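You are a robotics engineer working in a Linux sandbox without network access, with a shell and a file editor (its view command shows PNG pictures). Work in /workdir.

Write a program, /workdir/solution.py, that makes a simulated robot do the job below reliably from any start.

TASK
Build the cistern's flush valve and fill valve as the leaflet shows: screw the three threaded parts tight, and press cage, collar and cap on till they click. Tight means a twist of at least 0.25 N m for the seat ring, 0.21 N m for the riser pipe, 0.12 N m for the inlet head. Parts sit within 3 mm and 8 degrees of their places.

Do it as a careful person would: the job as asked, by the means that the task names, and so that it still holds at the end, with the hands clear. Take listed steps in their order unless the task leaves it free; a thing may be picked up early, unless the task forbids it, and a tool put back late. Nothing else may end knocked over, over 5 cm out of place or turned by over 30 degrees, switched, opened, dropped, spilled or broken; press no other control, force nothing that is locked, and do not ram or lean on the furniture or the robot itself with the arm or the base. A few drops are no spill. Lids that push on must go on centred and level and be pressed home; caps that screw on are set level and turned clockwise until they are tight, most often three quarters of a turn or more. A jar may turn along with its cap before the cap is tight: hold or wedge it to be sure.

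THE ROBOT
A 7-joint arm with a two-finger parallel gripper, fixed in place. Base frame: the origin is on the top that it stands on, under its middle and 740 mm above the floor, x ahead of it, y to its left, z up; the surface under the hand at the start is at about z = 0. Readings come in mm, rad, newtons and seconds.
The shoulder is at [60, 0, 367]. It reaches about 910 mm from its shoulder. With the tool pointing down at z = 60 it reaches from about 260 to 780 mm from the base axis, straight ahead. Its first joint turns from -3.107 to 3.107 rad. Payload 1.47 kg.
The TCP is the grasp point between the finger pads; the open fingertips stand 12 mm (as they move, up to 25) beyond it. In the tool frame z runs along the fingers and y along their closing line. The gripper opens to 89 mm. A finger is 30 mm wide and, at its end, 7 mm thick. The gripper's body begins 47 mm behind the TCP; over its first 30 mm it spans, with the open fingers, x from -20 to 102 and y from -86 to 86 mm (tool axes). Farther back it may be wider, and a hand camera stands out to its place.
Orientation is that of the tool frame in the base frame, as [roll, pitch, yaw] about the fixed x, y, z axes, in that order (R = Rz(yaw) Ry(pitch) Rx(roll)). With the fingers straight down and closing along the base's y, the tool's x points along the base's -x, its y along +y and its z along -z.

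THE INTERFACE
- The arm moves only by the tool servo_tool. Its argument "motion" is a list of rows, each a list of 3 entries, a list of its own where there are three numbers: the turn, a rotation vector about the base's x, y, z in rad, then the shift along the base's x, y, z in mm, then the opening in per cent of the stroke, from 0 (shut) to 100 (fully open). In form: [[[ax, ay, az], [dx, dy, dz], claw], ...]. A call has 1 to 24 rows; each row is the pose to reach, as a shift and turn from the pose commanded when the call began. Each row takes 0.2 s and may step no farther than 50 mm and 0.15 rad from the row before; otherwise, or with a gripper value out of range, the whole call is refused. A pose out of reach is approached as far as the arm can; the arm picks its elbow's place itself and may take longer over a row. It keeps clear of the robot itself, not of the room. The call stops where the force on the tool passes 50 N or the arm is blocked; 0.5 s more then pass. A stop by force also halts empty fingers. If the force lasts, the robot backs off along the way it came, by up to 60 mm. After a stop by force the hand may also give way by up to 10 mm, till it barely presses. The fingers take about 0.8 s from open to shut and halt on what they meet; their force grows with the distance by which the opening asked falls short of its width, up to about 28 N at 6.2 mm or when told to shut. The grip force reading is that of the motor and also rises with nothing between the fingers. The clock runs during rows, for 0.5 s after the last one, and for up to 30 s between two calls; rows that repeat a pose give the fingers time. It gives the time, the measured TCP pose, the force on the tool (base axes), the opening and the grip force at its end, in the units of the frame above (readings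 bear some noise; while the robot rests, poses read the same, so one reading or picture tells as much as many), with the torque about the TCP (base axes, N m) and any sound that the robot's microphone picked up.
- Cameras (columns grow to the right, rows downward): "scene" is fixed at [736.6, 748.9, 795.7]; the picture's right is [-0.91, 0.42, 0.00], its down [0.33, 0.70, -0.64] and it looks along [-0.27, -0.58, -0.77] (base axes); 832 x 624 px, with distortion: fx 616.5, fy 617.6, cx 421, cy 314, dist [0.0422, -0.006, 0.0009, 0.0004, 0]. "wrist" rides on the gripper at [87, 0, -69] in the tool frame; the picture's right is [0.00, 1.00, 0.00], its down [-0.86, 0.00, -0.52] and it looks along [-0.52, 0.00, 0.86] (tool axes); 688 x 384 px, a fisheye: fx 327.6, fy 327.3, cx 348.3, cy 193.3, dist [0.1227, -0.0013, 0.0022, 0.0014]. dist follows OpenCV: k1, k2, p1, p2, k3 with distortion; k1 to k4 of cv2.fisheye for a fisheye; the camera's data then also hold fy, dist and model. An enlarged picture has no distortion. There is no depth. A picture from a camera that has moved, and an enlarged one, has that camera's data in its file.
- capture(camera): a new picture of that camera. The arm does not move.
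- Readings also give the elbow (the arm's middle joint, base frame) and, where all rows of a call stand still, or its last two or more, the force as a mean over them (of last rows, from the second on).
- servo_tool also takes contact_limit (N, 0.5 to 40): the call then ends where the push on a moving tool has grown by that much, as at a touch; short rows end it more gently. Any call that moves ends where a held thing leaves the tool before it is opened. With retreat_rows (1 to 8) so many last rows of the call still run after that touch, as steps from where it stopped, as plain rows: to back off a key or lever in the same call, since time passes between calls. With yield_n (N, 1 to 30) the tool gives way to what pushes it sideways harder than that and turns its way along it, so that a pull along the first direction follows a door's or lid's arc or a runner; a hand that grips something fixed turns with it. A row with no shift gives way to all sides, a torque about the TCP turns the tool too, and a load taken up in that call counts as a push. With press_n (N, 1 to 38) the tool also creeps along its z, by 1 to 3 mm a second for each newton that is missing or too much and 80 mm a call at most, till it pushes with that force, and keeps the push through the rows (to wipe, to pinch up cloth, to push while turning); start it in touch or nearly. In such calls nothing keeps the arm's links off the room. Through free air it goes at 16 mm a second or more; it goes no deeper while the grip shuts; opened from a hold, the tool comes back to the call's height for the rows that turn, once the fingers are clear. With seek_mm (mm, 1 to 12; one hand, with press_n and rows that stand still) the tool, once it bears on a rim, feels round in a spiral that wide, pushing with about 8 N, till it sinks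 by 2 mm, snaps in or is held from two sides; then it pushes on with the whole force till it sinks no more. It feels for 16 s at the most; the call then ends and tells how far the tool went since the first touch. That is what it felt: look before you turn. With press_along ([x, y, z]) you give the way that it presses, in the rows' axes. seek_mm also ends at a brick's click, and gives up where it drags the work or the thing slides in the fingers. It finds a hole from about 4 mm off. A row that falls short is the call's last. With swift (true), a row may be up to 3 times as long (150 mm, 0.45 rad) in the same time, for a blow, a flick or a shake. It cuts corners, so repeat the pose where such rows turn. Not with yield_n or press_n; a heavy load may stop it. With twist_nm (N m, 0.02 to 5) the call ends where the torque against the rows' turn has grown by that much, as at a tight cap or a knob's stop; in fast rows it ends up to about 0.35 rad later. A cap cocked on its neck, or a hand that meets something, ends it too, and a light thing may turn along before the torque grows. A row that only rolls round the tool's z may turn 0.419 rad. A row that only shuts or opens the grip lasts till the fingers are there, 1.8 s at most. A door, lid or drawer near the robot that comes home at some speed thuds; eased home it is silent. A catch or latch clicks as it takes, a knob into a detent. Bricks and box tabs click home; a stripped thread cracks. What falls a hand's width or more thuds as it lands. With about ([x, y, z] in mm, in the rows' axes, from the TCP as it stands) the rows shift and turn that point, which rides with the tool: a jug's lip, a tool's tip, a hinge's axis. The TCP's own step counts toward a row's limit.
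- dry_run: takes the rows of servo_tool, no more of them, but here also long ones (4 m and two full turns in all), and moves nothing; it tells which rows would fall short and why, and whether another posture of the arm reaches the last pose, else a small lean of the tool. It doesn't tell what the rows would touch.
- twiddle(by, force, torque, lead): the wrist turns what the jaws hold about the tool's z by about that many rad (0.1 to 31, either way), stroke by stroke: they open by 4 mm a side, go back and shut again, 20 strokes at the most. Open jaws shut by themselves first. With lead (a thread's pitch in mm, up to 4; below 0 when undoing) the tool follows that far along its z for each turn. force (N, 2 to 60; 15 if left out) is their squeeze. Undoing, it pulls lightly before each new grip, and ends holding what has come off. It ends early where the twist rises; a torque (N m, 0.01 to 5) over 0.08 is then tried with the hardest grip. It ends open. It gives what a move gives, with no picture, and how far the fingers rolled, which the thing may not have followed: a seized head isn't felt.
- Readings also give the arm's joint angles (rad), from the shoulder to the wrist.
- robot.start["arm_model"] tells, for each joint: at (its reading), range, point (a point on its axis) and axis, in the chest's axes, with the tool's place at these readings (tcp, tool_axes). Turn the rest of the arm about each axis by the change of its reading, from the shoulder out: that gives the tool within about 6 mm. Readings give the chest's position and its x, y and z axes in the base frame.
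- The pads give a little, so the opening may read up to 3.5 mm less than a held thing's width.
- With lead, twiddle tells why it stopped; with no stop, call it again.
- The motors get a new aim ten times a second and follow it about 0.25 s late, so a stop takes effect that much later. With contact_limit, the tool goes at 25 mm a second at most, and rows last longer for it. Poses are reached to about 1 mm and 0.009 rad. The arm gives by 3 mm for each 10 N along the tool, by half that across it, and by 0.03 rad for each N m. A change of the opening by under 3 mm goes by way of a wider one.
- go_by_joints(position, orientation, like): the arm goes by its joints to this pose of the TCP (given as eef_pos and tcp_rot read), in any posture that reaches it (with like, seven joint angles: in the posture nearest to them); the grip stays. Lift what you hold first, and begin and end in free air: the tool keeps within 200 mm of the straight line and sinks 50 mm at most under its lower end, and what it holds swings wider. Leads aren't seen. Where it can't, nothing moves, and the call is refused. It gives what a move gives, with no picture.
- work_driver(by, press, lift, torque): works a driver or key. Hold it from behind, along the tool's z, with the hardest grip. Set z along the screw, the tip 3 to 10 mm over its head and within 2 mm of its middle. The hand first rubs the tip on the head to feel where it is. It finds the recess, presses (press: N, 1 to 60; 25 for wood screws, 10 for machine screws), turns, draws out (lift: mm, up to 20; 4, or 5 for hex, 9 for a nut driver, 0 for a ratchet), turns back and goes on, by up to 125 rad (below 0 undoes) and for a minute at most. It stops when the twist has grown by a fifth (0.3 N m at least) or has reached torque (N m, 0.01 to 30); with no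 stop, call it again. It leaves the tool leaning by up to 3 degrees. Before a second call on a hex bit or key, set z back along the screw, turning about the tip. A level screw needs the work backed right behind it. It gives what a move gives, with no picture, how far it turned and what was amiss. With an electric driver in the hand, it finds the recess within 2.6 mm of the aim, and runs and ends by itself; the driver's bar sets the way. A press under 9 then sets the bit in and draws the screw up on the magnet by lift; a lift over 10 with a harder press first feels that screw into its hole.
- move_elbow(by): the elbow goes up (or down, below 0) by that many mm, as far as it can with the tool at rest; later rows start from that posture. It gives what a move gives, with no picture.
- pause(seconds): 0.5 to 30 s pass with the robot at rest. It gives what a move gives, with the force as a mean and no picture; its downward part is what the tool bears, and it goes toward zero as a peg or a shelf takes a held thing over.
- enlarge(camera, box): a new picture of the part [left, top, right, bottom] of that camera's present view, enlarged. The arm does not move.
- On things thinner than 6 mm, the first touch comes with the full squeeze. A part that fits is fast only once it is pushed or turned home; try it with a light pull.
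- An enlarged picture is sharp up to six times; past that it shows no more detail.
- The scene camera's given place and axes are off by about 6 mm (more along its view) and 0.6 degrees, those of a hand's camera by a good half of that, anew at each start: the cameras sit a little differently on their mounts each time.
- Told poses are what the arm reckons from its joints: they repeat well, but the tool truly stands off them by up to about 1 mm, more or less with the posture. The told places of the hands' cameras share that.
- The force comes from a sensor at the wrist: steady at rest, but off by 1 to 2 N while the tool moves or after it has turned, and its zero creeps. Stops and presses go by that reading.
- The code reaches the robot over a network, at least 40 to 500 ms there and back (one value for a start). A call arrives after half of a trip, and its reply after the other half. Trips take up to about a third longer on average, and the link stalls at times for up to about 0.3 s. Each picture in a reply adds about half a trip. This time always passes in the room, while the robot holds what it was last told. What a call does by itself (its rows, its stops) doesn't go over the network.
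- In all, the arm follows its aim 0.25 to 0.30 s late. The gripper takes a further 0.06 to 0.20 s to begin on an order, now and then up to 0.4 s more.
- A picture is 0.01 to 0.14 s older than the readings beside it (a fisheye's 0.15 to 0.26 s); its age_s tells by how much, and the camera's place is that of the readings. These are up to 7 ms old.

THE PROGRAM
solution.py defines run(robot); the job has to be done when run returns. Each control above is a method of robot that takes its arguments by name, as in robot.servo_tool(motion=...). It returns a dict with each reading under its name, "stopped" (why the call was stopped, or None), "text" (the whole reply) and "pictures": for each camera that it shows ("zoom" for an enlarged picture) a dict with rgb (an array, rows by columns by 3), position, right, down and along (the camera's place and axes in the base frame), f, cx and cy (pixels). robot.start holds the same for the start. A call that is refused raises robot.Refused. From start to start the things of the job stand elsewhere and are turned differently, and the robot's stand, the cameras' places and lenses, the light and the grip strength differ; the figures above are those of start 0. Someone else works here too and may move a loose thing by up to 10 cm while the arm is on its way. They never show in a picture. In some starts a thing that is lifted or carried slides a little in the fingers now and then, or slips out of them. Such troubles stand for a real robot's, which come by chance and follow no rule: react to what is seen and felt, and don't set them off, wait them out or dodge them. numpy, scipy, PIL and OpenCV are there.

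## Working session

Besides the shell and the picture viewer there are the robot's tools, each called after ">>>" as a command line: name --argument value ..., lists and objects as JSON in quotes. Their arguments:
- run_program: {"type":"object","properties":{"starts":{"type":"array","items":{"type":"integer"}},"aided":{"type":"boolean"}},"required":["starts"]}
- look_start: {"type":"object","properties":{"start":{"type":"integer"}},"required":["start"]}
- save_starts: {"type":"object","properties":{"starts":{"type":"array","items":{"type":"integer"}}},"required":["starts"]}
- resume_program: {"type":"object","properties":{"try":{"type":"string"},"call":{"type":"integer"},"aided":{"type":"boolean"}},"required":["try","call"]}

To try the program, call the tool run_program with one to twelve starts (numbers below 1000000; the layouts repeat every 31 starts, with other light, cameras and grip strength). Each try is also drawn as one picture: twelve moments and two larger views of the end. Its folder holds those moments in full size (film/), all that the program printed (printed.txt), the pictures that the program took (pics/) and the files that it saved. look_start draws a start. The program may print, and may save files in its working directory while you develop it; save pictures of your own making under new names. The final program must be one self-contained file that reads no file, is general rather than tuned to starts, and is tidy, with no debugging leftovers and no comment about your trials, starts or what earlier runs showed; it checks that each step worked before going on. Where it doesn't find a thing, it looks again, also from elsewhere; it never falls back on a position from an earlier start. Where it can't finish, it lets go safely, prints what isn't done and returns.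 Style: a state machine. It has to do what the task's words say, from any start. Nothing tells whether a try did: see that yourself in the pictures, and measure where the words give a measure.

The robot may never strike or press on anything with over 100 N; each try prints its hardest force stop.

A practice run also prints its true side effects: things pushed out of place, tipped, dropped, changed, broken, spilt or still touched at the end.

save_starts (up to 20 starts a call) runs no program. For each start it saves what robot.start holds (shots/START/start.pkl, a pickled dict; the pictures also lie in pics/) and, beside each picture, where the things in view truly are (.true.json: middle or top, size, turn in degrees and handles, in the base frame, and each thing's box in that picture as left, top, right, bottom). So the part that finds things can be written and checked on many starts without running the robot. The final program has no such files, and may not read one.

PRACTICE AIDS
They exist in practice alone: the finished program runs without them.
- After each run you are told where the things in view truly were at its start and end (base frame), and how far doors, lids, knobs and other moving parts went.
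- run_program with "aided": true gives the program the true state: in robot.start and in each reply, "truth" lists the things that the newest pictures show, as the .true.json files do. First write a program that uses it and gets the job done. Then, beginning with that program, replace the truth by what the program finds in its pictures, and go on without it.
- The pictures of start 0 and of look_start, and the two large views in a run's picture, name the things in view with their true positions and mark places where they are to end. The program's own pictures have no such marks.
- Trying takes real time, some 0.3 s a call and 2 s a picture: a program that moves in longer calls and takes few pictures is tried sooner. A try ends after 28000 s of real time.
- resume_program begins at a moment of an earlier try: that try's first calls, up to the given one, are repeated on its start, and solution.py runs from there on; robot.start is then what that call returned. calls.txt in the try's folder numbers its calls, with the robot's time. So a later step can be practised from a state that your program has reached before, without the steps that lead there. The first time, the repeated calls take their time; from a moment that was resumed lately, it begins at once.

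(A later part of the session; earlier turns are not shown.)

```bash
cd /workdir; cat src/80_job.py
```

```text
# ---------------------------------------------------------------------------------------- the job

class State(Enum):
    FIND_BASE = auto()
    SURVEY = auto()
    DECIDE = auto()
    SEARCH = auto()
    MAKE_ROOM = auto()
    PICK = auto()
    SET_DOWN = auto()
    MOUNT = auto()
    SCREW = auto()
    TAKE_OFF = auto()
    PRESS = auto()
    CHECK = auto()
    RECOVER = auto()
    GIVE_UP = auto()
    FINISH = auto()
    END = auto()


MOST_VISITS = 40
MOST_SETBACKS = 12
MOST_FETCHES = 5
PRESS_STEPS = (0, 4, 8, 14)
WIGGLES = (1.2, 1.8, 2.4)


class Job:
    """The state machine: each state is the method of the same name, and returns the next state."""

    def __init__(self, robot):
        self.robot, self.arm = robot, Arm(robot)
        self.bench = Bench(self.arm)
        self.lookout = Lookout(self.bench)
        self.steps = list(STEPS)
        self.calibrated = self.surveyed = self.tight = False
        self.target = None
        self.visits, self.fetches = Counter(), Counter()
        self.failed_grips = []

    @property
    def step(self):
        return self.steps[0]

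    def run(self, state=State.DECIDE):
        while state is not State.END:
            self.visits[state] += 1
            note("=====", state.name, self.steps and self.step.part.name, self.target and self.target.name, job=self, state=state)
            try:
                if self.visits[state] > MOST_VISITS:
                    raise Setback("no headway is being made")
                state = getattr(self, state.name.lower())()
            except (Setback, self.robot.Refused) as trouble:
                print(f"Setback: {trouble}.")
                state = self.after_setback(state)
        for step in self.steps:
            print(f"Not done: the {step.part.name}.")
        if not self.steps:
            print("Both valves are built.")

    def after_setback(self, state):
        if self.visits[State.GIVE_UP]:
            return State.FINISH if state is State.GIVE_UP else State.END
        return State.RECOVER if self.visits[State.RECOVER] < MOST_SETBACKS else State.GIVE_UP

    # Getting to know the table

    def find_base(self):
        self.bench.base = None
        if not (self.lookout.spot_base("scene") or self.lookout.spot_base("wrist")):
            swing = 0.5 * (-1) ** self.visits[State.FIND_BASE] * (self.visits[State.FIND_BASE] // 2 % 3)
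            self.bench.travel(Pose.from_polar([380, swing, 430, 1.5, 0, 0]))
            raise Setback("the base was not seen")
        self.lookout.calibrate_from_high()
        self.calibrated = True
        return State.DECIDE

    def survey(self):
        self.lookout.search(PARTS)
        self.lookout.calibrate_from_near()
        self.surveyed = True
        return State.DECIDE

    def search(self):
        if not self.lookout.search([self.target]):
            if self.visits[State.RECOVER] > 3:
                print(f"The {self.target.name} is nowhere to be seen.")
                return State.GIVE_UP
            raise Setback(f"the {self.target.name} was not found")
        return State.DECIDE

    def decide(self):
        held = self.arm.held
        if not self.surveyed:
            return State.SURVEY if self.calibrated else State.FIND_BASE
        if not self.steps:
            return State.FINISH
        if held:
            ready = held.shape is self.step.part and held.lean > np.pi - UPRIGHT
            return State.MOUNT if ready else State.SET_DOWN
        if self.step.part in self.bench.mounted:
            return State.CHECK
        self.target = self.lost_part() or self.awkward_part() or self.step.part
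        self.fetches[self.target] += 1
        return State.PICK if self.target in self.bench.loose else State.SEARCH

    def lost_part(self):
        bench = self.bench
        return next((shape for shape in bench.missing if shape in bench.last_seen and self.fetches[shape] < MOST_FETCHES), None)

    def awkward_part(self):
        """A part that should first be stood elsewhere, while the valves are still low; or None."""
        bench = self.bench
        grips = {shape: best_grip(thing, bench.obstacles([thing])) for shape, thing in bench.loose.items()
                 if self.fetches[shape] < MOST_FETCHES and bench.is_awkward(thing)}
        return min(grips, key=lambda shape: grips[shape].cost if grips[shape] else np.inf, default=None)

    # Taking and putting down

    def plan_grip(self, earlier=None):
        """The best grip on the target that the arm can reach, or None."""
        def bias(grip):
            return 25 * sum(map(grip.resembles, self.failed_grips)) - 8 * bool(earlier and grip.resembles(earlier))

        thing = self.bench.loose[self.target]
        for _ in range(20):
            grip = best_grip(thing, self.bench.obstacles([thing]), bias)
            note("grip", grip and (grip.pose.polar(), np.arcsin(grip.pose.rotation[2, 0]), grip.pose.to_tool(thing).middle[0], grip.slants_in, grip.gap([o for o in self.bench.obstacles([thing]) if o.highest > thing.lowest + 3]), grip.opening, grip.cost))
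            if not grip or self.arm.forearm_twist > 1.9 or self.arm.can_reach(self.bench.route_to(grip.hover) + [grip.pose]):
                return grip
            self.failed_grips += [grip] * 8
        return None

    def pick(self):
        """Looks at the target from over it till the plan holds, then takes it."""
        bench, grip = self.bench, self.plan_grip()
        if grip:
            zones = [zone for zone in bench.zones() if hand_clearances([grip.hover], grip.opening, [zone])[0] < 0]
            if zones:
                self.arm.set_claw(grip.opening)
                bench.travel(grip.above(max(zone.highest for zone in zones) + 12))
                self.lookout.refresh(grip.thing.middle)
                grip = self.plan_grip(grip)
        for _ in range(5):
            if not grip:
                return State.MAKE_ROOM
            self.arm.set_claw(grip.opening)
            bench.travel(grip.hover)
            self.lookout.inspect(self.target)
            earlier, grip = grip, self.plan_grip(grip)
            if grip and grip.resembles(earlier) and np.linalg.norm(grip.pose.position - earlier.pose.position) < 12:
                self.take(grip)
                return State.DECIDE
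        raise Setback(f"the {self.target.name} does not keep its place")

    def take(self, grip):
        arm, shape = self.arm, grip.thing.shape
        self.failed_grips.append(grip)
        arm.move(grip.above(grip.thing.highest + 9), 10)
        if arm.feel([(grip.pose, 4)], 4) and np.linalg.norm(arm.pose.position - grip.pose.position) > 2.5:
            arm.move(grip.hover, 10)
            raise Setback(f"the fingers met something on their way to the {shape.name}")
        arm.open_to(0)
        note("gripped", arm.opening, grip.width, arm.reply["grasp_force"], arm.reply["ft_force"], arm.pose.position - grip.pose.position)
        if not grip.width - 7 < arm.opening < 2 * shape.radius + 3:
            arm.open_to(grip.opening)
            arm.move(grip.hover, 10)
            raise Setback(f"the fingers did not shut on the {shape.name}")
        self.failed_grips.pop()
        arm.held, arm.held_width = between_fingers(arm.pose, self.bench.loose.pop(shape)), arm.opening
        arm.move(grip.lifted, 10)

    def make_room(self):
        """The target cannot be taken: looks at it again, and then moves a neighbour away."""
        bench = self.bench
        self.arm.set_claw(STROKE)
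        bench.travel(bench.outlook(bench.loose[self.target].middle, 200, aside=50))
        self.lookout.inspect(self.target)
        if self.plan_grip():
            return State.PICK
        blocked = bench.loose[self.target]
        for thing in sorted(bench.loose.values(), key=lambda t: blocked.distance(t.middle) - t.highest / 3):
            if thing is not blocked and blocked.distance(thing.middle) < 150 and best_grip(thing, bench.obstacles([thing])):
                self.target = thing.shape
                return State.PICK
        raise Setback(f"the hand cannot get at the {self.target.name}")

    def set_down(self):
        """Puts the held part on a free place, upright if the hand can turn that far."""
        arm, bench = self.arm, self.bench
        self.lookout.measure_held()
        pose = best_resting_pose(arm.held, arm.opening, bench.free_spots(), bench.obstacles() + bench.to_come(),
                                 arm.aim.position)
        if not pose:
            raise Setback(f"there is no place for the {arm.held.shape.name}")
        bench.travel(pose.shifted(35 * UP))
        planned = pose.to_world(arm.held)
        self.lookout.measure_held()
        pose = pose.turned(turn_between(pose.to_world(arm.held).axis, planned.axis), planned.middle)
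        pose = pose.shifted(-min(pose.to_world(arm.held).lowest, lowest_of_hand(pose, arm.opening) - 1) * UP)
        arm.move(pose.shifted(20 * UP), 10)
        arm.feel([(pose.shifted(4 * UP), 3), (pose.shifted(-0.8 * UP), 1)], 3)
        thing = arm.pose.to_world(arm.held)
        note("set down", thing.middle, thing.axis, thing.lowest, arm.reply["ft_force"])
        grip = max((Grip(thing, arm.aim, arm.opening, arm.opening + 16, slants_in=way) for way in (False, True)),
                   key=lambda option: min(option.gap(bench.obstacles() + [thing]), 4))
        bench.loose[thing.shape] = thing
        arm.open_to(grip.opening)
        arm.move(grip.hover, 10)
        return State.DECIDE

    # Putting a part on its valve

    def on_valve(self, step, z):
        return at_height(self.bench.mounted[step.stub].middle, z)

    def roll_gaps(self, step, pose_at, width):
        """For each roll, the hand's gap to all but the valve at which it works; pose_at gives a pose for a yaw."""
        bench, azimuth = self.bench, bearing(self.on_valve(step, 0) - SHOULDER)
        poses = [pose_at(azimuth + roll).shifted(z * UP) for roll in ROLLS for z in (0, 30, 60, 100)]
        return hand_clearances(poses, width, bench.obstacles([bench.base, *bench.valve(step.stub)])).reshape(-1, 4).min(1)

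    def roomy_yaw(self, step, pose_at, width, wish):
        """A yaw for work at a valve, near the wished roll where there is room."""
        merits = np.minimum(self.roll_gaps(step, pose_at, width), 25) - roll_cost(ROLLS) - 4 * np.abs(ROLLS - wish)
        return bearing(self.on_valve(step, 0) - SHOULDER) + ROLLS[merits.argmax()]

    def carrying(self, foot, yaw):
        """The pose that holds the part upright with its foot at this point."""
        held, rotation = self.arm.held, facing(yaw)
        rotation = turn_between(rotation @ held.axis, UP) @ rotation
        return Pose(foot - rotation @ held.foot, rotation)

    def mount(self):
        """Lines the held part up with its guide, both seen in the same look, and lowers it by touch."""
        arm, bench, step = self.arm, self.bench, self.step
        attempt = self.visits[State.MOUNT] - 1
        top = bench.top_of(step.stub)
        wish = 1.5 if step.twist else (arm.roll, -1.2, 1.2)[attempt % 3]
        yaw = self.roomy_yaw(step, partial(self.carrying, self.on_valve(step, step.rest)), step.width + 12, wish)
        bench.travel(self.carrying(self.on_valve(step, top + 20) - 20 * heading(yaw), yaw))
        if not self.lookout.measure_held() and attempt < 2 or arm.held.lean < np.pi - UPRIGHT or attempt % 4 == 3:
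            return State.SET_DOWN
        mouth = self.lookout.measure_guide(bench.mounted[step.guide])
        over = self.carrying(at_height(mouth, top + 5), yaw)
        arm.move(over.shifted(8 * UP), 12)
        arm.move(over, 4)
        if not self.lower(mouth, yaw, top + 5):
            arm.move(over.shifted(8 * UP), 8)
            raise Setback(f"the {step.part.name} did not go on")
        self.tight = False
        if step.twist:
            return State.SCREW
        bench.mounted[step.part] = bench.home_of(step)
        arm.open_to(step.width + 12)
        self.clear_valve(step)
        return State.CHECK

    def lower(self, mouth, yaw, start):
        """Lowers the part as far as it and the hand can go, and wiggles it where it catches; tells whether it went
        on. A guide that is loose is drawn to the valve's axis on the way."""
        arm, step = self.arm, self.step
        end = self.on_valve(step, 0) if step.guide in (SEAL, TUBE) else mouth
        rest = step.rest + (THREAD_LENGTH if step.twist else 0.0)
        heights = np.arange(rest - (1.2 if step.twist else 0.5), start, 0.5)
        gaps = hand_clearances([self.carrying(at_height(end, z), yaw) for z in heights], arm.opening,
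                               [self.bench.base, *self.bench.valve(step.stub)])
        lowest = heights[np.argmax(gaps > (2 if step.part is FLUSH_FLOAT else 0))]
        feet = [at_height(point, max(z, lowest))
                for point, z in ((mouth, mouth[2] - 0.67 * step.sink), (end, mouth[2] - 0.9 * step.sink), (end, lowest))]
        for radius in (*WIGGLES, None):
            ahead = [foot for foot in feet[:-1] if foot[2] < arm.held_foot[2]] + feet[-1:]
            arm.feel([(self.carrying(foot, yaw), np.clip((start - lowest) / 35, 1.2, 3)) for foot in ahead], 3.5)
            note("lowered", arm.held_foot - at_height(mouth, step.rest), lowest - step.rest, bool(arm.reply["stopped"]), arm.reply["ft_force"], dict(arm.heard))
            z = arm.held_foot[2]
            if z < mouth[2] - step.sink or not arm.reply["stopped"] and arm.reply["ft_force"][2] < 2:
                return True
            if radius:
                middle = at_height(ahead[0], z - 1.5)
                arm.follow([self.carrying(middle + radius * heading(angle), yaw + 0.1 * np.sin(2 * angle))
                            for angle in np.linspace(0, 2 * np.pi, 13)] + [self.carrying(middle, yaw)], contact_limit=5)
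        return False

    def clear_valve(self, step):
        """Draws the open hand straight up, off the valve."""
        arm = self.arm
        arm.rise(max(self.bench.top_of(step.stub) + 28 - lowest_of_hand(arm.aim, arm.opening), 0), 12)

    # Screwing

    def round_part(self, yaw):
        """The pose with the fingers round the threaded part, where it is now."""
        step = self.step
        return Pose(self.on_valve(step, self.bench.mounted[step.part].foot[2] + step.grasp + tip_depth(step.width)),
                    facing(yaw))

    def stroke_ends(self):
        """The least and the greatest roll between which the hand can turn freely."""
        gaps = self.roll_gaps(self.step, self.round_part, self.step.width + 10)
        free = np.flatnonzero((gaps > 10) & (np.abs(ROLLS) < 1.9))
        longest = max(np.split(free, np.flatnonzero(np.diff(free) > 1) + 1), key=len)
        note("sector", gaps.round(), longest)
        if len(longest) < 3:
            raise Setback(f"there is no room to turn the {self.step.part.name}")
        return ROLLS[longest[[0, -1]]]

    def regrip(self, roll):
        """Takes a new hold on the threaded part, at this roll."""
        arm, step = self.arm, self.step
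        azimuth = bearing(self.on_valve(step, 0) - SHOULDER)
        arm.open_to(step.width + 9)
        pose = self.round_part(azimuth + arm.roll)
        if np.linalg.norm(pose.position - arm.aim.position) > 16:
            pose = self.round_part(azimuth + roll)
            self.bench.travel(pose.shifted((step.part.height - step.grasp + 15) * UP))
            arm.feel([(pose, 4)], 4)
        else:
            if np.linalg.norm(pose.position - arm.aim.position) > 0.5 or np.linalg.norm(pose.turn_to(arm.aim)) > 0.008:
                arm.move(pose, 4)
            arm.spin(arm.roll - roll, 0.4)
        arm.open_to(0)

    def advance_thread(self, angle):
        """Notes how far down the thread a turn has taken the part."""
        step, mounted = self.step, self.bench.mounted
        z = np.clip(mounted[step.part].foot[2] - angle * THREAD_LEAD, step.rest, step.rest + THREAD_LENGTH)
        mounted[step.part] = Thing.standing(step.part, self.on_valve(step, 0), z)

    def start_thread(self):
        """The first turn, in the grip that brought the part, goes round the part's own axis."""
        arm, step = self.arm, self.step
        foot = arm.aim.to_world(arm.held).foot
        self.bench.mounted[step.part] = Thing.standing(step.part, foot, step.rest + THREAD_LENGTH)
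        arm.held = None
        angles = np.arange(0.14, max(arm.roll - self.stroke_ends()[0], 0.3), 0.14)
        arm.follow([arm.aim.turned(turn(-angle * UP), foot).shifted(-angle * THREAD_LEAD * UP) for angle in angles],
                   twist_nm=RUNNING_TWIST)
        note("first stroke", short(arm))
        self.advance_thread(angles[-1])

    def screw(self):
        """Turns the part stroke by stroke till the twist rises, and then tight."""
        arm, step = self.arm, self.step
        if arm.held:
            self.start_thread()
        least, most = self.stroke_ends()
        turned = 0.0
        while not self.tight and turned < 1.3 * THREAD_LENGTH / THREAD_LEAD:
            self.regrip(most)
            sink = min((most - least) * THREAD_LEAD, self.bench.mounted[step.part].foot[2] - step.rest)
            resists = arm.spin(most - least, 0.3, sink, twist_nm=RUNNING_TWIST)
            note("stroke", most - arm.roll, short(arm))
            turned += max(most - arm.roll, 1.0)
            self.advance_thread(most - arm.roll)
            if resists:
                self.regrip(min(most, max(arm.roll, least + 1.3)))
                self.tight = arm.spin(min(0.9, arm.roll - least), 0.05, twist_nm=1.1 * step.twist)
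                note("tighten", self.tight, short(arm))
                self.snug_up()
        arm.open_to(step.width + 12)
        self.clear_valve(step)
        return State.CHECK

    def snug_up(self):
        """The hand springs back after a stop, so a few small forward turns come last."""
        for _ in range(6):
            self.arm.spin(0.06, 0.04)
            note("snug", self.arm.reply["wrist_torque"])
            if self.arm.reply["wrist_torque"][2] > FIRM_TWIST:
                break

    def take_off(self):
        """Takes a part off again that has jammed, so that it can be set on anew."""
        arm, step, bench = self.arm, self.step, self.bench
        least, most = self.stroke_ends()
        if step.twist:
            angle = (step.rest + THREAD_LENGTH + 1.5 - bench.mounted[step.part].foot[2]) / THREAD_LEAD
            for _ in range(int(max(angle, 0) / (most - least)) + 1):
                self.regrip(least)
                arm.spin(least - most, 0.3, (least - most) * THREAD_LEAD)
                self.advance_thread(least - most)
        self.regrip(np.clip(0, least, most))
        held = between_fingers(arm.pose, bench.mounted[step.part])
        clear = arm.aim.shifted((bench.top_of(step.stub) + 10 - bench.mounted[step.part].lowest) * UP)
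        if arm.opening < step.width - 7 or arm.feel([(clear, 3)], 12):
            arm.open_to(step.width + 12)
            self.clear_valve(step)
            raise Setback(f"the {step.part.name} does not come off")
        arm.held, arm.held_width = held, arm.opening
        del bench.mounted[step.part]
        return State.SET_DOWN

    # Pressing home and checking

    @property
    def click_steps(self):
        return [step for step in STEPS if step.click and step.part in self.bench.mounted]

    @property
    def all_clicked(self):
        return self.arm.heard["snap"] - self.arm.heard["pop"] >= len(self.click_steps)

    def press(self):
        """Presses on the newest part, each time harder, and on older ones if one was heard to pop off."""
        extra = PRESS_STEPS[(self.visits[State.PRESS] - 1) % len(PRESS_STEPS)]
        self.press_on(self.step, extra)
        for step in self.click_steps:
            if step is not self.step and self.arm.heard["pop"] and not self.all_clicked:
                self.press_on(step, extra)
        return State.CHECK

    def press_on(self, step, extra):
        """Presses with both fingertips; the hand leans where the valve's top would meet its palm."""
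        arm, bench = self.arm, self.bench
        thing, depth, force = bench.mounted[step.part], tip_depth(step.straddle), max(step.click, 3) + extra
        top = bench.top_of(step.stub)
        leaning = top - thing.highest > PALM_DEPTH + depth - 6

        def touching(yaw):
            rotation = facing(yaw, -0.6 * leaning)
            return Pose(self.on_valve(step, step.rest + step.part.height) - rotation @ [15 * leaning, 0, depth], rotation)

        pose = touching(self.roomy_yaw(step, touching, step.straddle, arm.roll))
        proud = thing.highest - step.rest - step.part.height
        arm.set_claw(step.straddle)
        bench.travel(pose.shifted((top - thing.highest + proud + 15) * UP))
        arm.feel([(pose.shifted((proud + 4) * UP), 4), (pose.shifted(-(1.5 + 0.35 * force) * UP), 0.8)], force)
        note("pressed", step.part.name, force, arm.pose.position - pose.position, short(arm), dict(arm.heard))
        self.clear_valve(step)

    def look_at_newest(self):
        """The newest part as it sits on its valve, seen from up to three sides; None if it is not there."""
        arm, bench, step = self.arm, self.bench, self.step
        best, over = None, self.on_valve(step, bench.top_of(step.stub) + 52)
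        for wish in (None, -1.2, 1.2):
            if wish is not None or np.linalg.norm(arm.aim.position - over) > 12:
                arm.set_claw(step.width + 12)
                bench.travel(bench.outlook(over, over[2], (wish or 0) + np.radians([-30, 0, 30])))
            seen = self.lookout.measure_mounted(bench.mounted[step.part])
            if seen and self.is_home(seen):
                return seen
            if seen and (not best or seen.quality > best.quality):
                best = seen
            if best and best.quality > 0.75:
                break
        return best

    def is_home(self, seen, slack=0.0):
        off = seen.middle - self.on_valve(self.step, self.step.rest + seen.shape.height / 2)
        return np.hypot(off[0], off[1]) < 2.5 and -2.5 < off[2] < 2.0 + slack and seen.lean < 0.1

    def check(self):
        """Goes on to the next step only if the part is seen in its place, and is tight or has clicked."""
        bench, step = self.bench, self.step
        seen = self.look_at_newest()
        if not seen:
            bench.last_seen[step.part] = bench.mounted.pop(step.part).middle
            raise Setback(f"the {step.part.name} is not on its valve")
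        fast = self.tight if step.twist else self.all_clicked or not step.click
        if self.is_home(seen, 1.0 * bool(step.click)) and fast:
            bench.mounted[step.part] = bench.home_of(step)
            print(f"The {step.part.name} is in place.")
            self.steps.pop(0)
            self.visits.clear()
            return State.DECIDE
        bench.mounted[step.part] = seen
        if step.twist:
            sound = self.is_home(seen) or not self.tight and self.is_home(seen, THREAD_LENGTH) and self.visits[State.SCREW] % 2
            return State.SCREW if sound else State.TAKE_OFF
        return State.PRESS if self.visits[State.PRESS] < len(PRESS_STEPS) * (1 + self.visits[State.TAKE_OFF]) else State.TAKE_OFF

    # Setbacks and the end

    def recover(self):
        """Lets things come to rest and frees the hand; a part that was lost over its valve is looked for there."""
        arm, bench = self.arm, self.bench
        if self.target in bench.missing:
            bench.last_seen[self.target] = arm.pose.position
            if self.target is self.step.part and level_distance(arm.pose.position, self.on_valve(self.step, 0)) < 35:
                bench.mounted[self.target], self.tight = bench.home_of(self.step), False
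        arm.act("pause", seconds=1.5)
        arm.check_hold()
        if not arm.held and arm.claw == 0:
            arm.open_to(arm.opening + 12)
        arm.feel([(arm.aim.shifted(20 * UP), 5)], 10)
        return State.DECIDE

    def give_up(self):
        if self.arm.held:
            self.set_down()
        return State.FINISH

    def finish(self):
        if self.calibrated:
            self.lookout.stand_back()
        return State.END


def run(robot):
    Job(robot).run()
```

```bash
cd /workdir; cat src/00_head.py src/10_parts.py src/60_steps.py src/65_grips.py
```

```text
"""Builds a cistern's flush valve and fill valve in the order of the leaflet.

Every part is a solid of revolution. It is found by its colour and its rims, measured again in the
fingers, set on its valve by touch, and looked at once more in its place. Units: mm, rad, N, N m.
"""
from collections import Counter
from dataclasses import dataclass, replace
from enum import Enum, auto
from functools import cache, cached_property, partial
from itertools import product

import cv2
import numpy as np
from scipy.optimize import least_squares
from scipy.spatial.transform import Rotation

UP = np.array([0.0, 0.0, 1.0])


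def unit(v):
    return v / np.maximum(np.linalg.norm(v, axis=-1, keepdims=True), 1e-12)


def turn(vector):
    return Rotation.from_rotvec(vector).as_matrix()


def turn_between(a, b):
    """The shortest turn that takes direction a to direction b."""
    normal = np.cross(a, b)
    return turn(unit(normal) * np.arctan2(np.linalg.norm(normal), a @ b))


def angle_between(a, b):
    return float(np.arctan2(np.linalg.norm(np.cross(a, b)), a @ b))


def heading(angle):
    return np.array([np.cos(angle), np.sin(angle), 0.0])


def bearing(v):
    return float(np.arctan2(v[1], v[0]))


def wrap(angle):
    return (angle + np.pi) % (2 * np.pi) - np.pi


def level_distance(a, b):
    return float(np.hypot(a[0] - b[0], a[1] - b[1]))


def at_height(point, z):
    return np.array([point[0], point[1], z], float)


def frame_about(axis):
    """Three axes as columns, the last of them the given one."""
    first = unit(np.cross(UP if abs(axis[2]) < 0.7 else [0.0, 1.0, 0.0], axis))
    return np.column_stack([first, np.cross(axis, first), axis])


# ---------------------------------------------------------------------------------------- shapes

class Shape:
    """A solid of revolution, given by the corners (radius, height) of its section."""

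    def __init__(self, name, colour, section, reversible=False):
        self.name, self.colour, self.reversible = name, colour, reversible
        self.section = np.array(section, float)
        self.radius, self.height = self.section.max(0)
        self.size = float(np.hypot(2 * self.radius, self.height))
        corners = np.where(self.section == 0, [-1, 0], self.section) * 10 + [0, 5]
        cells = np.zeros((int(self.height * 10) + 12, int(self.radius * 10) + 12), np.uint8)
        cv2.fillPoly(cells, [corners.round().astype(np.int32)], 1)
        self.cells = cv2.erode(cells, np.ones((5, 5), np.uint8)).astype(bool)

    def sides(self):
        return zip(self.section, np.roll(self.section, -1, 0))

    def holds(self, points):
        """Which points, in the shape's own axes, lie inside its material."""
        row = np.clip(points[..., 2] * 10 + 5.5, 0, self.cells.shape[0] - 1)
        column = np.minimum(np.hypot(points[..., 0], points[..., 1]) * 10 + 0.5, self.cells.shape[1] - 1)
        return self.cells[row.astype(int), column.astype(int)]

    def depth_below_middle(self, axis):
        radii, heights = self.section.T
        return float((radii * np.hypot(axis[0], axis[1]) + (self.height / 2 - heights) * axis[2]).max())

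    def lying_slopes(self):
        """How steeply the axis rises when the shape lies on one of the long sides of its hull."""
        hull = cv2.convexHull(self.section.astype(np.float32))[:, 0].astype(float)
        steps = np.roll(hull, -1, 0) - hull
        return [np.arctan2(dr, dz) for dr, dz in steps if dz > 0.3 * self.height]


@dataclass(eq=False)
class Thing:
    """A shape at a place: its middle, and the direction from its foot to its top."""
    shape: Shape
    middle: np.ndarray
    axis: np.ndarray
    quality: float = 0.0

    @staticmethod
    def standing(shape, point, foot_z=0.0):
        return Thing(shape, at_height(point, foot_z + shape.height / 2), UP)

    def point(self, height):
        return self.middle + self.axis * (height - self.shape.height / 2)

    @property
    def foot(self):
        return self.point(0.0)

    @property
    def top(self):
        return self.point(self.shape.height)

    @property
    def lowest(self):
        return self.middle[2] - self.shape.depth_below_middle(self.axis)

    @property
    def highest(self):
        return self.middle[2] + self.shape.depth_below_middle(-self.axis)

    @property
    def lean(self):
        return angle_between(self.axis, UP)

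    def moved(self, shift, rotation=np.eye(3)):
        return Thing(self.shape, rotation @ self.middle + shift, rotation @ self.axis, self.quality)

    def pivoted(self, rotation, pivot):
        return self.moved(pivot - rotation @ pivot, rotation)

    def revolve(self, radii, heights, angles):
        local = np.stack(np.broadcast_arrays(radii * np.cos(angles), radii * np.sin(angles), heights), -1)
        return local.reshape(-1, 3) @ frame_about(self.axis).T + self.foot

    def hides(self, points, eye):
        frame = frame_about(self.axis)
        start, way = (points - self.foot) @ frame, unit(eye - points) @ frame
        skip = np.maximum(((self.middle - points) @ frame * way).sum(1) - self.shape.size / 2, 0.0)
        steps = skip[:, None] + np.arange(0.4, self.shape.size, max(0.6, self.shape.size / 120))
        return self.shape.holds(start[:, None] + way[:, None] * steps[..., None]).any(1)

    def edges(self, eye, spacing):
        """Points and tangents of the rims and flanks that can be seen from the eye."""
        local = (eye - self.foot) @ frame_about(self.axis)
        away = np.hypot(local[0], local[1])
        points, tangents = [], []
        for (r, z), (next_r, next_z) in self.shape.sides():
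            if r == 0:
                continue
            rim = self.revolve(r, z, np.linspace(0, 2 * np.pi, int(2 * np.pi * r / spacing) + 4, False))
            points.append(rim)
            tangents.append(np.cross(self.axis, rim - self.foot) / r)
            if next_r == r and next_z - z > 2.5 and away > r:
                grazing = bearing(local) + np.array([[-1], [1]]) * np.arccos(r / away)
                flank = self.revolve(r, np.arange(z + 0.5, next_z, 0.7 * spacing), grazing)
                points.append(flank)
                tangents.append(np.tile(self.axis, (len(flank), 1)))
        points, tangents = np.concatenate(points), np.concatenate(tangents)
        seen = ~self.hides(points, eye)
        return points[seen], tangents[seen]

    def distance(self, points):
        """From points to the outside of the thing, its bore counted as filled."""
        along = (points - self.foot) @ self.axis
        across = np.sqrt(np.maximum(((points - self.foot) ** 2).sum(-1) - along ** 2, 0.0))
        nearest = np.inf
        for (r, z), (next_r, next_z) in self.shape.sides():
            if next_z - z > 2.5:
                low = 0.0 if z < 2.5 else z
                high = self.shape.height if next_z > self.shape.height - 2.5 else next_z
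                gaps = np.stack([across - max(r, next_r), np.maximum(low - along, along - high)], -1)
                nearest = np.minimum(nearest, signed_length(gaps))
        return nearest


@dataclass(eq=False)
class Block:
    """A box: its middle, its axes as columns and half of its size."""
    middle: np.ndarray
    axes: np.ndarray
    half: tuple

    @property
    def highest(self):
        return self.middle[2] + np.abs(self.axes[2]) @ self.half

    def distance(self, points):
        return signed_length(np.abs((points - self.middle) @ self.axes) - self.half)

    def hides(self, points, eye):
        start, way = (points - self.middle) @ self.axes, (eye - points) @ self.axes + 1e-9
        one, other = (-np.array(self.half) - start) / way, (self.half - start) / way
        enter, leave = np.minimum(one, other).max(1), np.maximum(one, other).min(1)
        return (enter < leave) & (leave > 0) & (enter < 1)


def signed_length(gaps):
    return np.linalg.norm(np.maximum(gaps, 0.0), axis=-1) + np.minimum(gaps.max(-1), 0.0)


GASKET = Shape("outlet gasket", "black", [
    (22.5, 0), (28.5, 0), (28.5, 8), (22.5, 8), (21.5, 7), (21.5, 1)], reversible=True)
WASHER = Shape("inlet washer", "black", [
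    (9.5, 0), (14.9, 0), (14.9, 8), (9.5, 8), (8.5, 7), (8.5, 1)], reversible=True)
SEAT = Shape("seat ring", "grey", [
    (22.4, 0), (27.8, 0), (27.8, 18), (24.4, 18), (24.4, 27.2), (23.6, 28), (22.4, 28), (21.4, 27),
    (21.4, 18), (13.4, 18), (13.4, 15), (21.4, 15), (21.4, 1)])
RISER = Shape("riser pipe", "grey", [
    (9.3, 0), (15.2, 0), (15.2, 20.5), (10, 20.5), (10, 55), (15, 55), (15, 58), (10, 58), (10, 133),
    (9, 134), (7.2, 134), (6.2, 133), (6.2, 19), (8.3, 19), (8.3, 1)])
SEAL = Shape("flush seal", "red", [
    (13.5, 0), (20.5, 0), (20.5, 7), (13.5, 7), (12.5, 6), (12.5, 1)], reversible=True)
FILL_FLOAT = Shape("fill float", "blue", [
    (12.2, 0), (24, 0), (26, 2), (26, 42), (24, 44), (12.2, 44), (10.7, 42.5), (10.7, 1.5)], reversible=True)
TUBE = Shape("overflow tube", "white", [
    (9, 0), (10.8, 0), (12, 1.2), (12, 10), (19, 10), (19, 14), (12.5, 14), (12.5, 46), (16, 46),
    (16, 49), (12.5, 49), (12.5, 149), (11.5, 150), (9, 150)])
FILTER = Shape("inlet filter", "yellow", [
    (0, 0), (4.4, 0), (5.65, 1.25), (5.65, 20), (8.5, 20), (8.5, 28), (7.5, 29), (0, 29)])
FLUSH_FLOAT = Shape("flush float", "green", [
    (14.3, 0), (19.5, 0), (20.5, 1), (20.5, 25), (19.5, 26), (14.3, 26), (13.1, 24.8), (13.1, 1.2)],
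    reversible=True)
HEAD = Shape("inlet head", "white", [
    (11.7, 0), (19, 0), (19, 28), (17, 28), (17, 36.2), (16.2, 37), (15.1, 37), (14.3, 36.2), (14.3, 28),
    (3.9, 28), (3.9, 25.5), (10.5, 25.5), (10.5, 1.2)])
CAGE = Shape("guide cage", "teal", [
    (25.8, 0), (28, 0), (28, 91.5), (26.5, 93), (13.4, 93), (13.4, 90), (24.8, 88), (24.8, 1)])
DIAPHRAGM = Shape("diaphragm", "orange", [
    (0, 0), (12.9, 0), (13.7, 0.8), (13.7, 4.5), (6, 4.5), (6, 15), (5, 16), (0, 16)])
COLLAR = Shape("overflow collar", "blue", [
    (13.9, 0), (15.9, 0), (15.9, 15.8), (20, 15.8), (20, 28), (17, 28), (17, 16), (9.5, 16), (9.5, 10.5),
    (12.9, 10.5), (12.9, 1)])
CAP = Shape("head cap", "green", [
    (18.4, 0), (20.5, 0), (20.5, 19), (18.5, 21), (0, 21), (0, 17), (17.4, 17), (17.4, 1)])
OUTLET = Shape("outlet", "white", [(16.95, 0.7), (20.7, 0.7), (20.7, 20.6), (19.7, 21.5), (16.95, 21.5)])
INLET = Shape("inlet", "yellow", [(4.2, 0.7), (7.9, 0.7), (7.9, 22), (6.75, 23.4), (4.2, 23.4)])
PARTS = [GASKET, WASHER, SEAT, RISER, SEAL, FILL_FLOAT, TUBE, FILTER, FLUSH_FLOAT, HEAD, CAGE, DIAPHRAGM, COLLAR, CAP]
FLOOR_Z = 30.0
PEG_BLOCK_Z = 14.0


# ---------------------------------------------------------------------------------------- the leaflet

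@dataclass(frozen=True)
class Step:
    part: Shape
    stub: Shape           # the stub of the valve to which the part belongs
    guide: Shape          # the part is lined up with the top of this one,
    sink: float           # has surely gone on or in when its foot is this far below that top,
    rest: float           # and ends with its foot at this height
    grasp: float          # the fingertips go down to this height on the part,
    width: float          # where it has this diameter
    straddle: float       # the opening with which the fingertips can press on its top
    twist: float = 0.0    # for a threaded part, the twist that counts as tight
    click: float = 0.0    # for a part that clicks home, about the force that it takes


STEPS = [
    Step(GASKET, OUTLET, OUTLET, 10, 30, 1.3, 57, 45),
    Step(WASHER, INLET, INLET, 10, 30, 1.3, 30, 20),
    Step(SEAT, OUTLET, OUTLET, 5.5, 38, 3, 55.6, 38, twist=0.25),
    Step(RISER, INLET, INLET, 7, 38, 98, 20, 6, twist=0.21),
    Step(SEAL, OUTLET, SEAT, 1.3, 56, 2.6, 40, 8),
    Step(FILL_FLOAT, INLET, RISER, 30, 94, 18, 51, 28),
    Step(TUBE, OUTLET, SEAL, 7, 53, 114, 25, 10),
    Step(FILTER, INLET, RISER, 10, 152, 19.5, 17, 2),
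    Step(FLUSH_FLOAT, OUTLET, TUBE, 30, 103, 13, 40, 29),
    Step(HEAD, INLET, RISER, 6, 158, 6, 38, 20, twist=0.12),
    Step(CAGE, OUTLET, TUBE, 141, 56, 78, 56, 44, click=4),
    Step(DIAPHRAGM, INLET, HEAD, 3.5, 186, 6.5, 12, 2),
    Step(COLLAR, OUTLET, TUBE, 6, 193, 13, 40, 26, click=4),
    Step(CAP, INLET, HEAD, 5, 186, 4, 41, 14, click=18),
]
STEP_OF = {step.part: step for step in STEPS}
STUB_OFFSETS = {OUTLET: -55.0, INLET: 60.0}
THREAD_LENGTH = 6.0
THREAD_LEAD = 2.0 / (2 * np.pi)
RUNNING_TWIST = 0.13
FIRM_TWIST = 0.36
ELBOW_ROOM = 135.0


# ---------------------------------------------------------------------------------------- taking hold

UPRIGHT = 0.15
TALL = 65.0
LEAST_GAP = 2.5
PITCHES = (0, 0.2, -0.2, 0.35, -0.35, 0.5, -0.5, 0.65, -0.65, 0.8, 1.0)


@dataclass(eq=False)
class Grip:
    """A way to take a thing: the hand's pose, the thing's width there, and the opening before."""
    thing: Thing
    pose: Pose
    width: float
    opening: float
    cost: float = 0.0
    slants_in: bool = False     # the hand comes along its fingers, and not straight down,
    run_up: float = 0.0         # and from so much higher than usual

    @property
    def hover(self):
        return self.above(max(self.thing.highest + 25, 48) + self.run_up)

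    @property
    def lifted(self):
        """The riser has to go straight up, off its peg."""
        return self.pose.shifted((35 + self.run_up) * (UP if self.thing.shape is RISER else self.way_out))

    @property
    def way_out(self):
        return self.pose.rotation[:, 2] / self.pose.rotation[2, 2] if self.slants_in else UP

    def above(self, z):
        """The pose on the way in at which no part of the hand is lower than z."""
        return self.pose.shifted(max(z - lowest_of_hand(self.pose, self.opening), 0.0) * self.way_out)

    def gap(self, obstacles):
        way = [self.lifted, self.hover.shifted(50 * UP), self.hover, *straight(self.hover, self.pose, 12)]
        return hand_clearances(way, self.opening, obstacles).min()

    def resembles(self, other):
        return self.thing.shape is other.thing.shape and np.linalg.norm(self.pose.turn_to(other.pose)) < 0.1


def between_fingers(pose, thing):
    """Where the thing is, in the tool's axes, once the fingers have shut on it."""
    held = pose.to_tool(thing)
    end = -1 if thing.shape.reversible and held.axis[2] > 0 else 1
    return Thing(thing.shape, held.middle * [1, 0, 1], end * unit(held.axis * [1, 0, 1]))


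def resting_poses(held, width, fall=0.0):
    """The hand's poses, at yaw 0, in which the held part stands or else lies on the table at the origin.
    The fingers may reach so much lower than the part, which then has to fall that far."""
    upright = np.arctan2(held.axis[0], -held.axis[2])
    lying = [wrap(upright + side * (np.pi / 2 - slope)) for slope in held.shape.lying_slopes() for side in (-1, 1)]
    for pitches in ([upright], lying):
        poses = []
        for pitch in pitches:
            pose = Pose(np.zeros(3), facing(0.0, pitch))
            thing = pose.to_world(held)
            pose = pose.shifted(-at_height(thing.middle, thing.lowest))
            if -0.85 < pitch < 1.15 and lowest_of_hand(pose, width) > -fall:
                poses.append(pose)
        if poses:
            return poses
    return []


def standing_grips(thing, floor, pitches=PITCHES):
    """Grips all round a part that stands; a pitched hand takes it with the lower corners of its fingers."""
    step, azimuth = STEP_OF[thing.shape], bearing(thing.middle - SHOULDER)
    for pitch, roll in product(pitches, ROLLS):
        rotation = facing(azimuth + roll, pitch)
        for x in [-np.sign(pitch) * min(8 + 8 * abs(pitch), 12)] if pitch else [0, -8, 8]:
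            pose = Pose(thing.point(step.grasp) - rotation @ [x, 0, tip_depth(step.width)], rotation)
            pose = pose.shifted(max(floor + 1.2 - lowest_of_hand(pose, step.width), 0) * UP)
            cost = roll_cost(roll) + (40 + 30 * abs(pitch) + 8 * abs(roll) if pitch else 1.2 * abs(x))
            for room in (16, 9):
                yield Grip(thing, pose, step.width, step.width + room, cost - 0.7 * room)


def fallen_grips(thing, floor):
    """Grips on a part that lies or stands on its head; those that let it be stood up at once come cheaper."""
    shape, azimuth = thing.shape, bearing(thing.middle - SHOULDER)
    on_end = thing.lean > np.pi - UPRIGHT
    if shape.height > TALL and not on_end:
        heights, width = shape.height - np.array([14, 24]), STEP_OF[shape].width
    else:
        widest = shape.section[shape.section[:, 0] == shape.radius, 1]
        heights, width = widest.min() + np.ptp(widest) * np.array([0.2, 0.5, 0.8]), 2 * shape.radius
    rolls = ROLLS if on_end else wrap(bearing(thing.axis) - azimuth + np.array([0, np.pi]))
    for roll, pitch, height, x, depth in product(rolls[np.abs(rolls) < 2.4], (-0.65, -0.5, -0.25, 0, 0.3, 0.6, 0.8, 1.0),
                                                 heights, (-11, -6, 0, 6, 11), (4, 8, 13)):
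        rotation = facing(azimuth + roll, pitch)
        pose = Pose(thing.point(height) - rotation @ [x, 0, tip_depth(width) - depth], rotation)
        held = between_fingers(pose, thing)
        rests = lowest_of_hand(pose, width) > floor + 1.2 and resting_poses(held, width)
        if rests:
            stands = rests[0].to_world(held).lean < UPRIGHT
            slant = max(abs(pitch), angle_between(rests[0].rotation[:, 2], -UP))
            spare = min(lowest_of_hand(rests[0], width), 4)
            cost = roll_cost(roll) + 20 * slant + 0.6 * abs(x) - depth - 4 * spare + (50 if stands else 150)
            yield Grip(thing, pose, width, width + 16, cost)


def is_handy(thing, obstacles):
    """Whether a part can be taken from straight above, with room to spare."""
    return thing.lean < UPRIGHT and any(grip.pose.in_reach and grip.gap(obstacles) > 7
                                        for grip in standing_grips(thing, 0.0, [0]))


def best_grip(thing, obstacles, bias=lambda grip: 0.0):
    """The easiest grip for which the hand has room, or None."""
    floor = max(z for z in (0.0, PEG_BLOCK_Z, FLOOR_Z) if z < max(thing.lowest, 0) + 3)
    obstacles = [o for o in obstacles if o.highest > thing.lowest + 3]
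    grips = [grip for grip in (standing_grips if thing.lean < UPRIGHT else fallen_grips)(thing, floor)
             if grip.pose.in_reach and grip.lifted.in_reach]
    best, least = None, np.inf
    for cost, grip in sorted(((grip.cost + bias(grip), grip) for grip in grips), key=lambda entry: entry[0]):
        if cost >= least:
            break
        if hand_clearances([grip.pose], grip.opening, obstacles)[0] < LEAST_GAP:
            continue
        strain = 0.5 * max(np.linalg.norm(grip.pose.wrist - SHOULDER) - 625, 0)
        pitch = grip.pose.rotation[2, 0]
        for slants_in, run_up in ((pitch < 0, 0), (pitch > 0, 0), (True, 50)) if pitch else ((False, 0),):
            option = replace(grip, slants_in=slants_in, run_up=run_up)
            gap = option.gap(obstacles)
            total = cost + strain + run_up / 10 + max(18 - gap, 0) + 2 * max(7 - gap, 0)
            if gap > LEAST_GAP and total < least and option.gap([thing]) > 0.5:
                best, least = replace(option, cost=total), total
    return best


def best_resting_pose(held, width, spots, obstacles, near):
    """Where to put the held part down, so that it has room and can be taken well afterwards; or None."""
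    room = np.full(len(spots), 45.0)
    for obstacle in obstacles:
        berth = 0 if max(obstacle.highest, held.shape.height) < TALL else 55
        room = np.minimum(room, obstacle.distance(spots + 8 * UP) - held.shape.radius - berth)
    costs = 0.05 * np.linalg.norm(spots - at_height(near, 0), axis=1) - 2 * room
    options = []
    for index, rest, roll in product(np.argsort(costs)[:60], resting_poses(held, width, 3.0), ROLLS[3:-3:2]):
        yaw = bearing(spots[index] - SHOULDER) + roll
        pose = rest.turned(turn(yaw * UP), np.zeros(3)).shifted(spots[index])
        if pose.in_reach and pose.shifted(100 * UP).in_reach:
            options.append((costs[index] + 8 * abs(roll) + 20 * angle_between(pose.rotation[:, 2], -UP), pose))
    gaps = hand_clearances([pose for _, pose in options], width + 16, obstacles, held)
    ranked = sorted(((cost - 2 * min(gap, 30), pose) for (cost, pose), gap in zip(options, gaps) if gap > 6),
                    key=lambda entry: entry[0])
    for _, pose in ranked[:60:4]:
        thing = pose.to_world(held)
        grip = thing.lean > UPRIGHT and best_grip(thing, obstacles)
        if is_handy(thing, obstacles) or grip and grip.cost < 125:
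            return pose
    return ranked[0][1] if ranked else None
```

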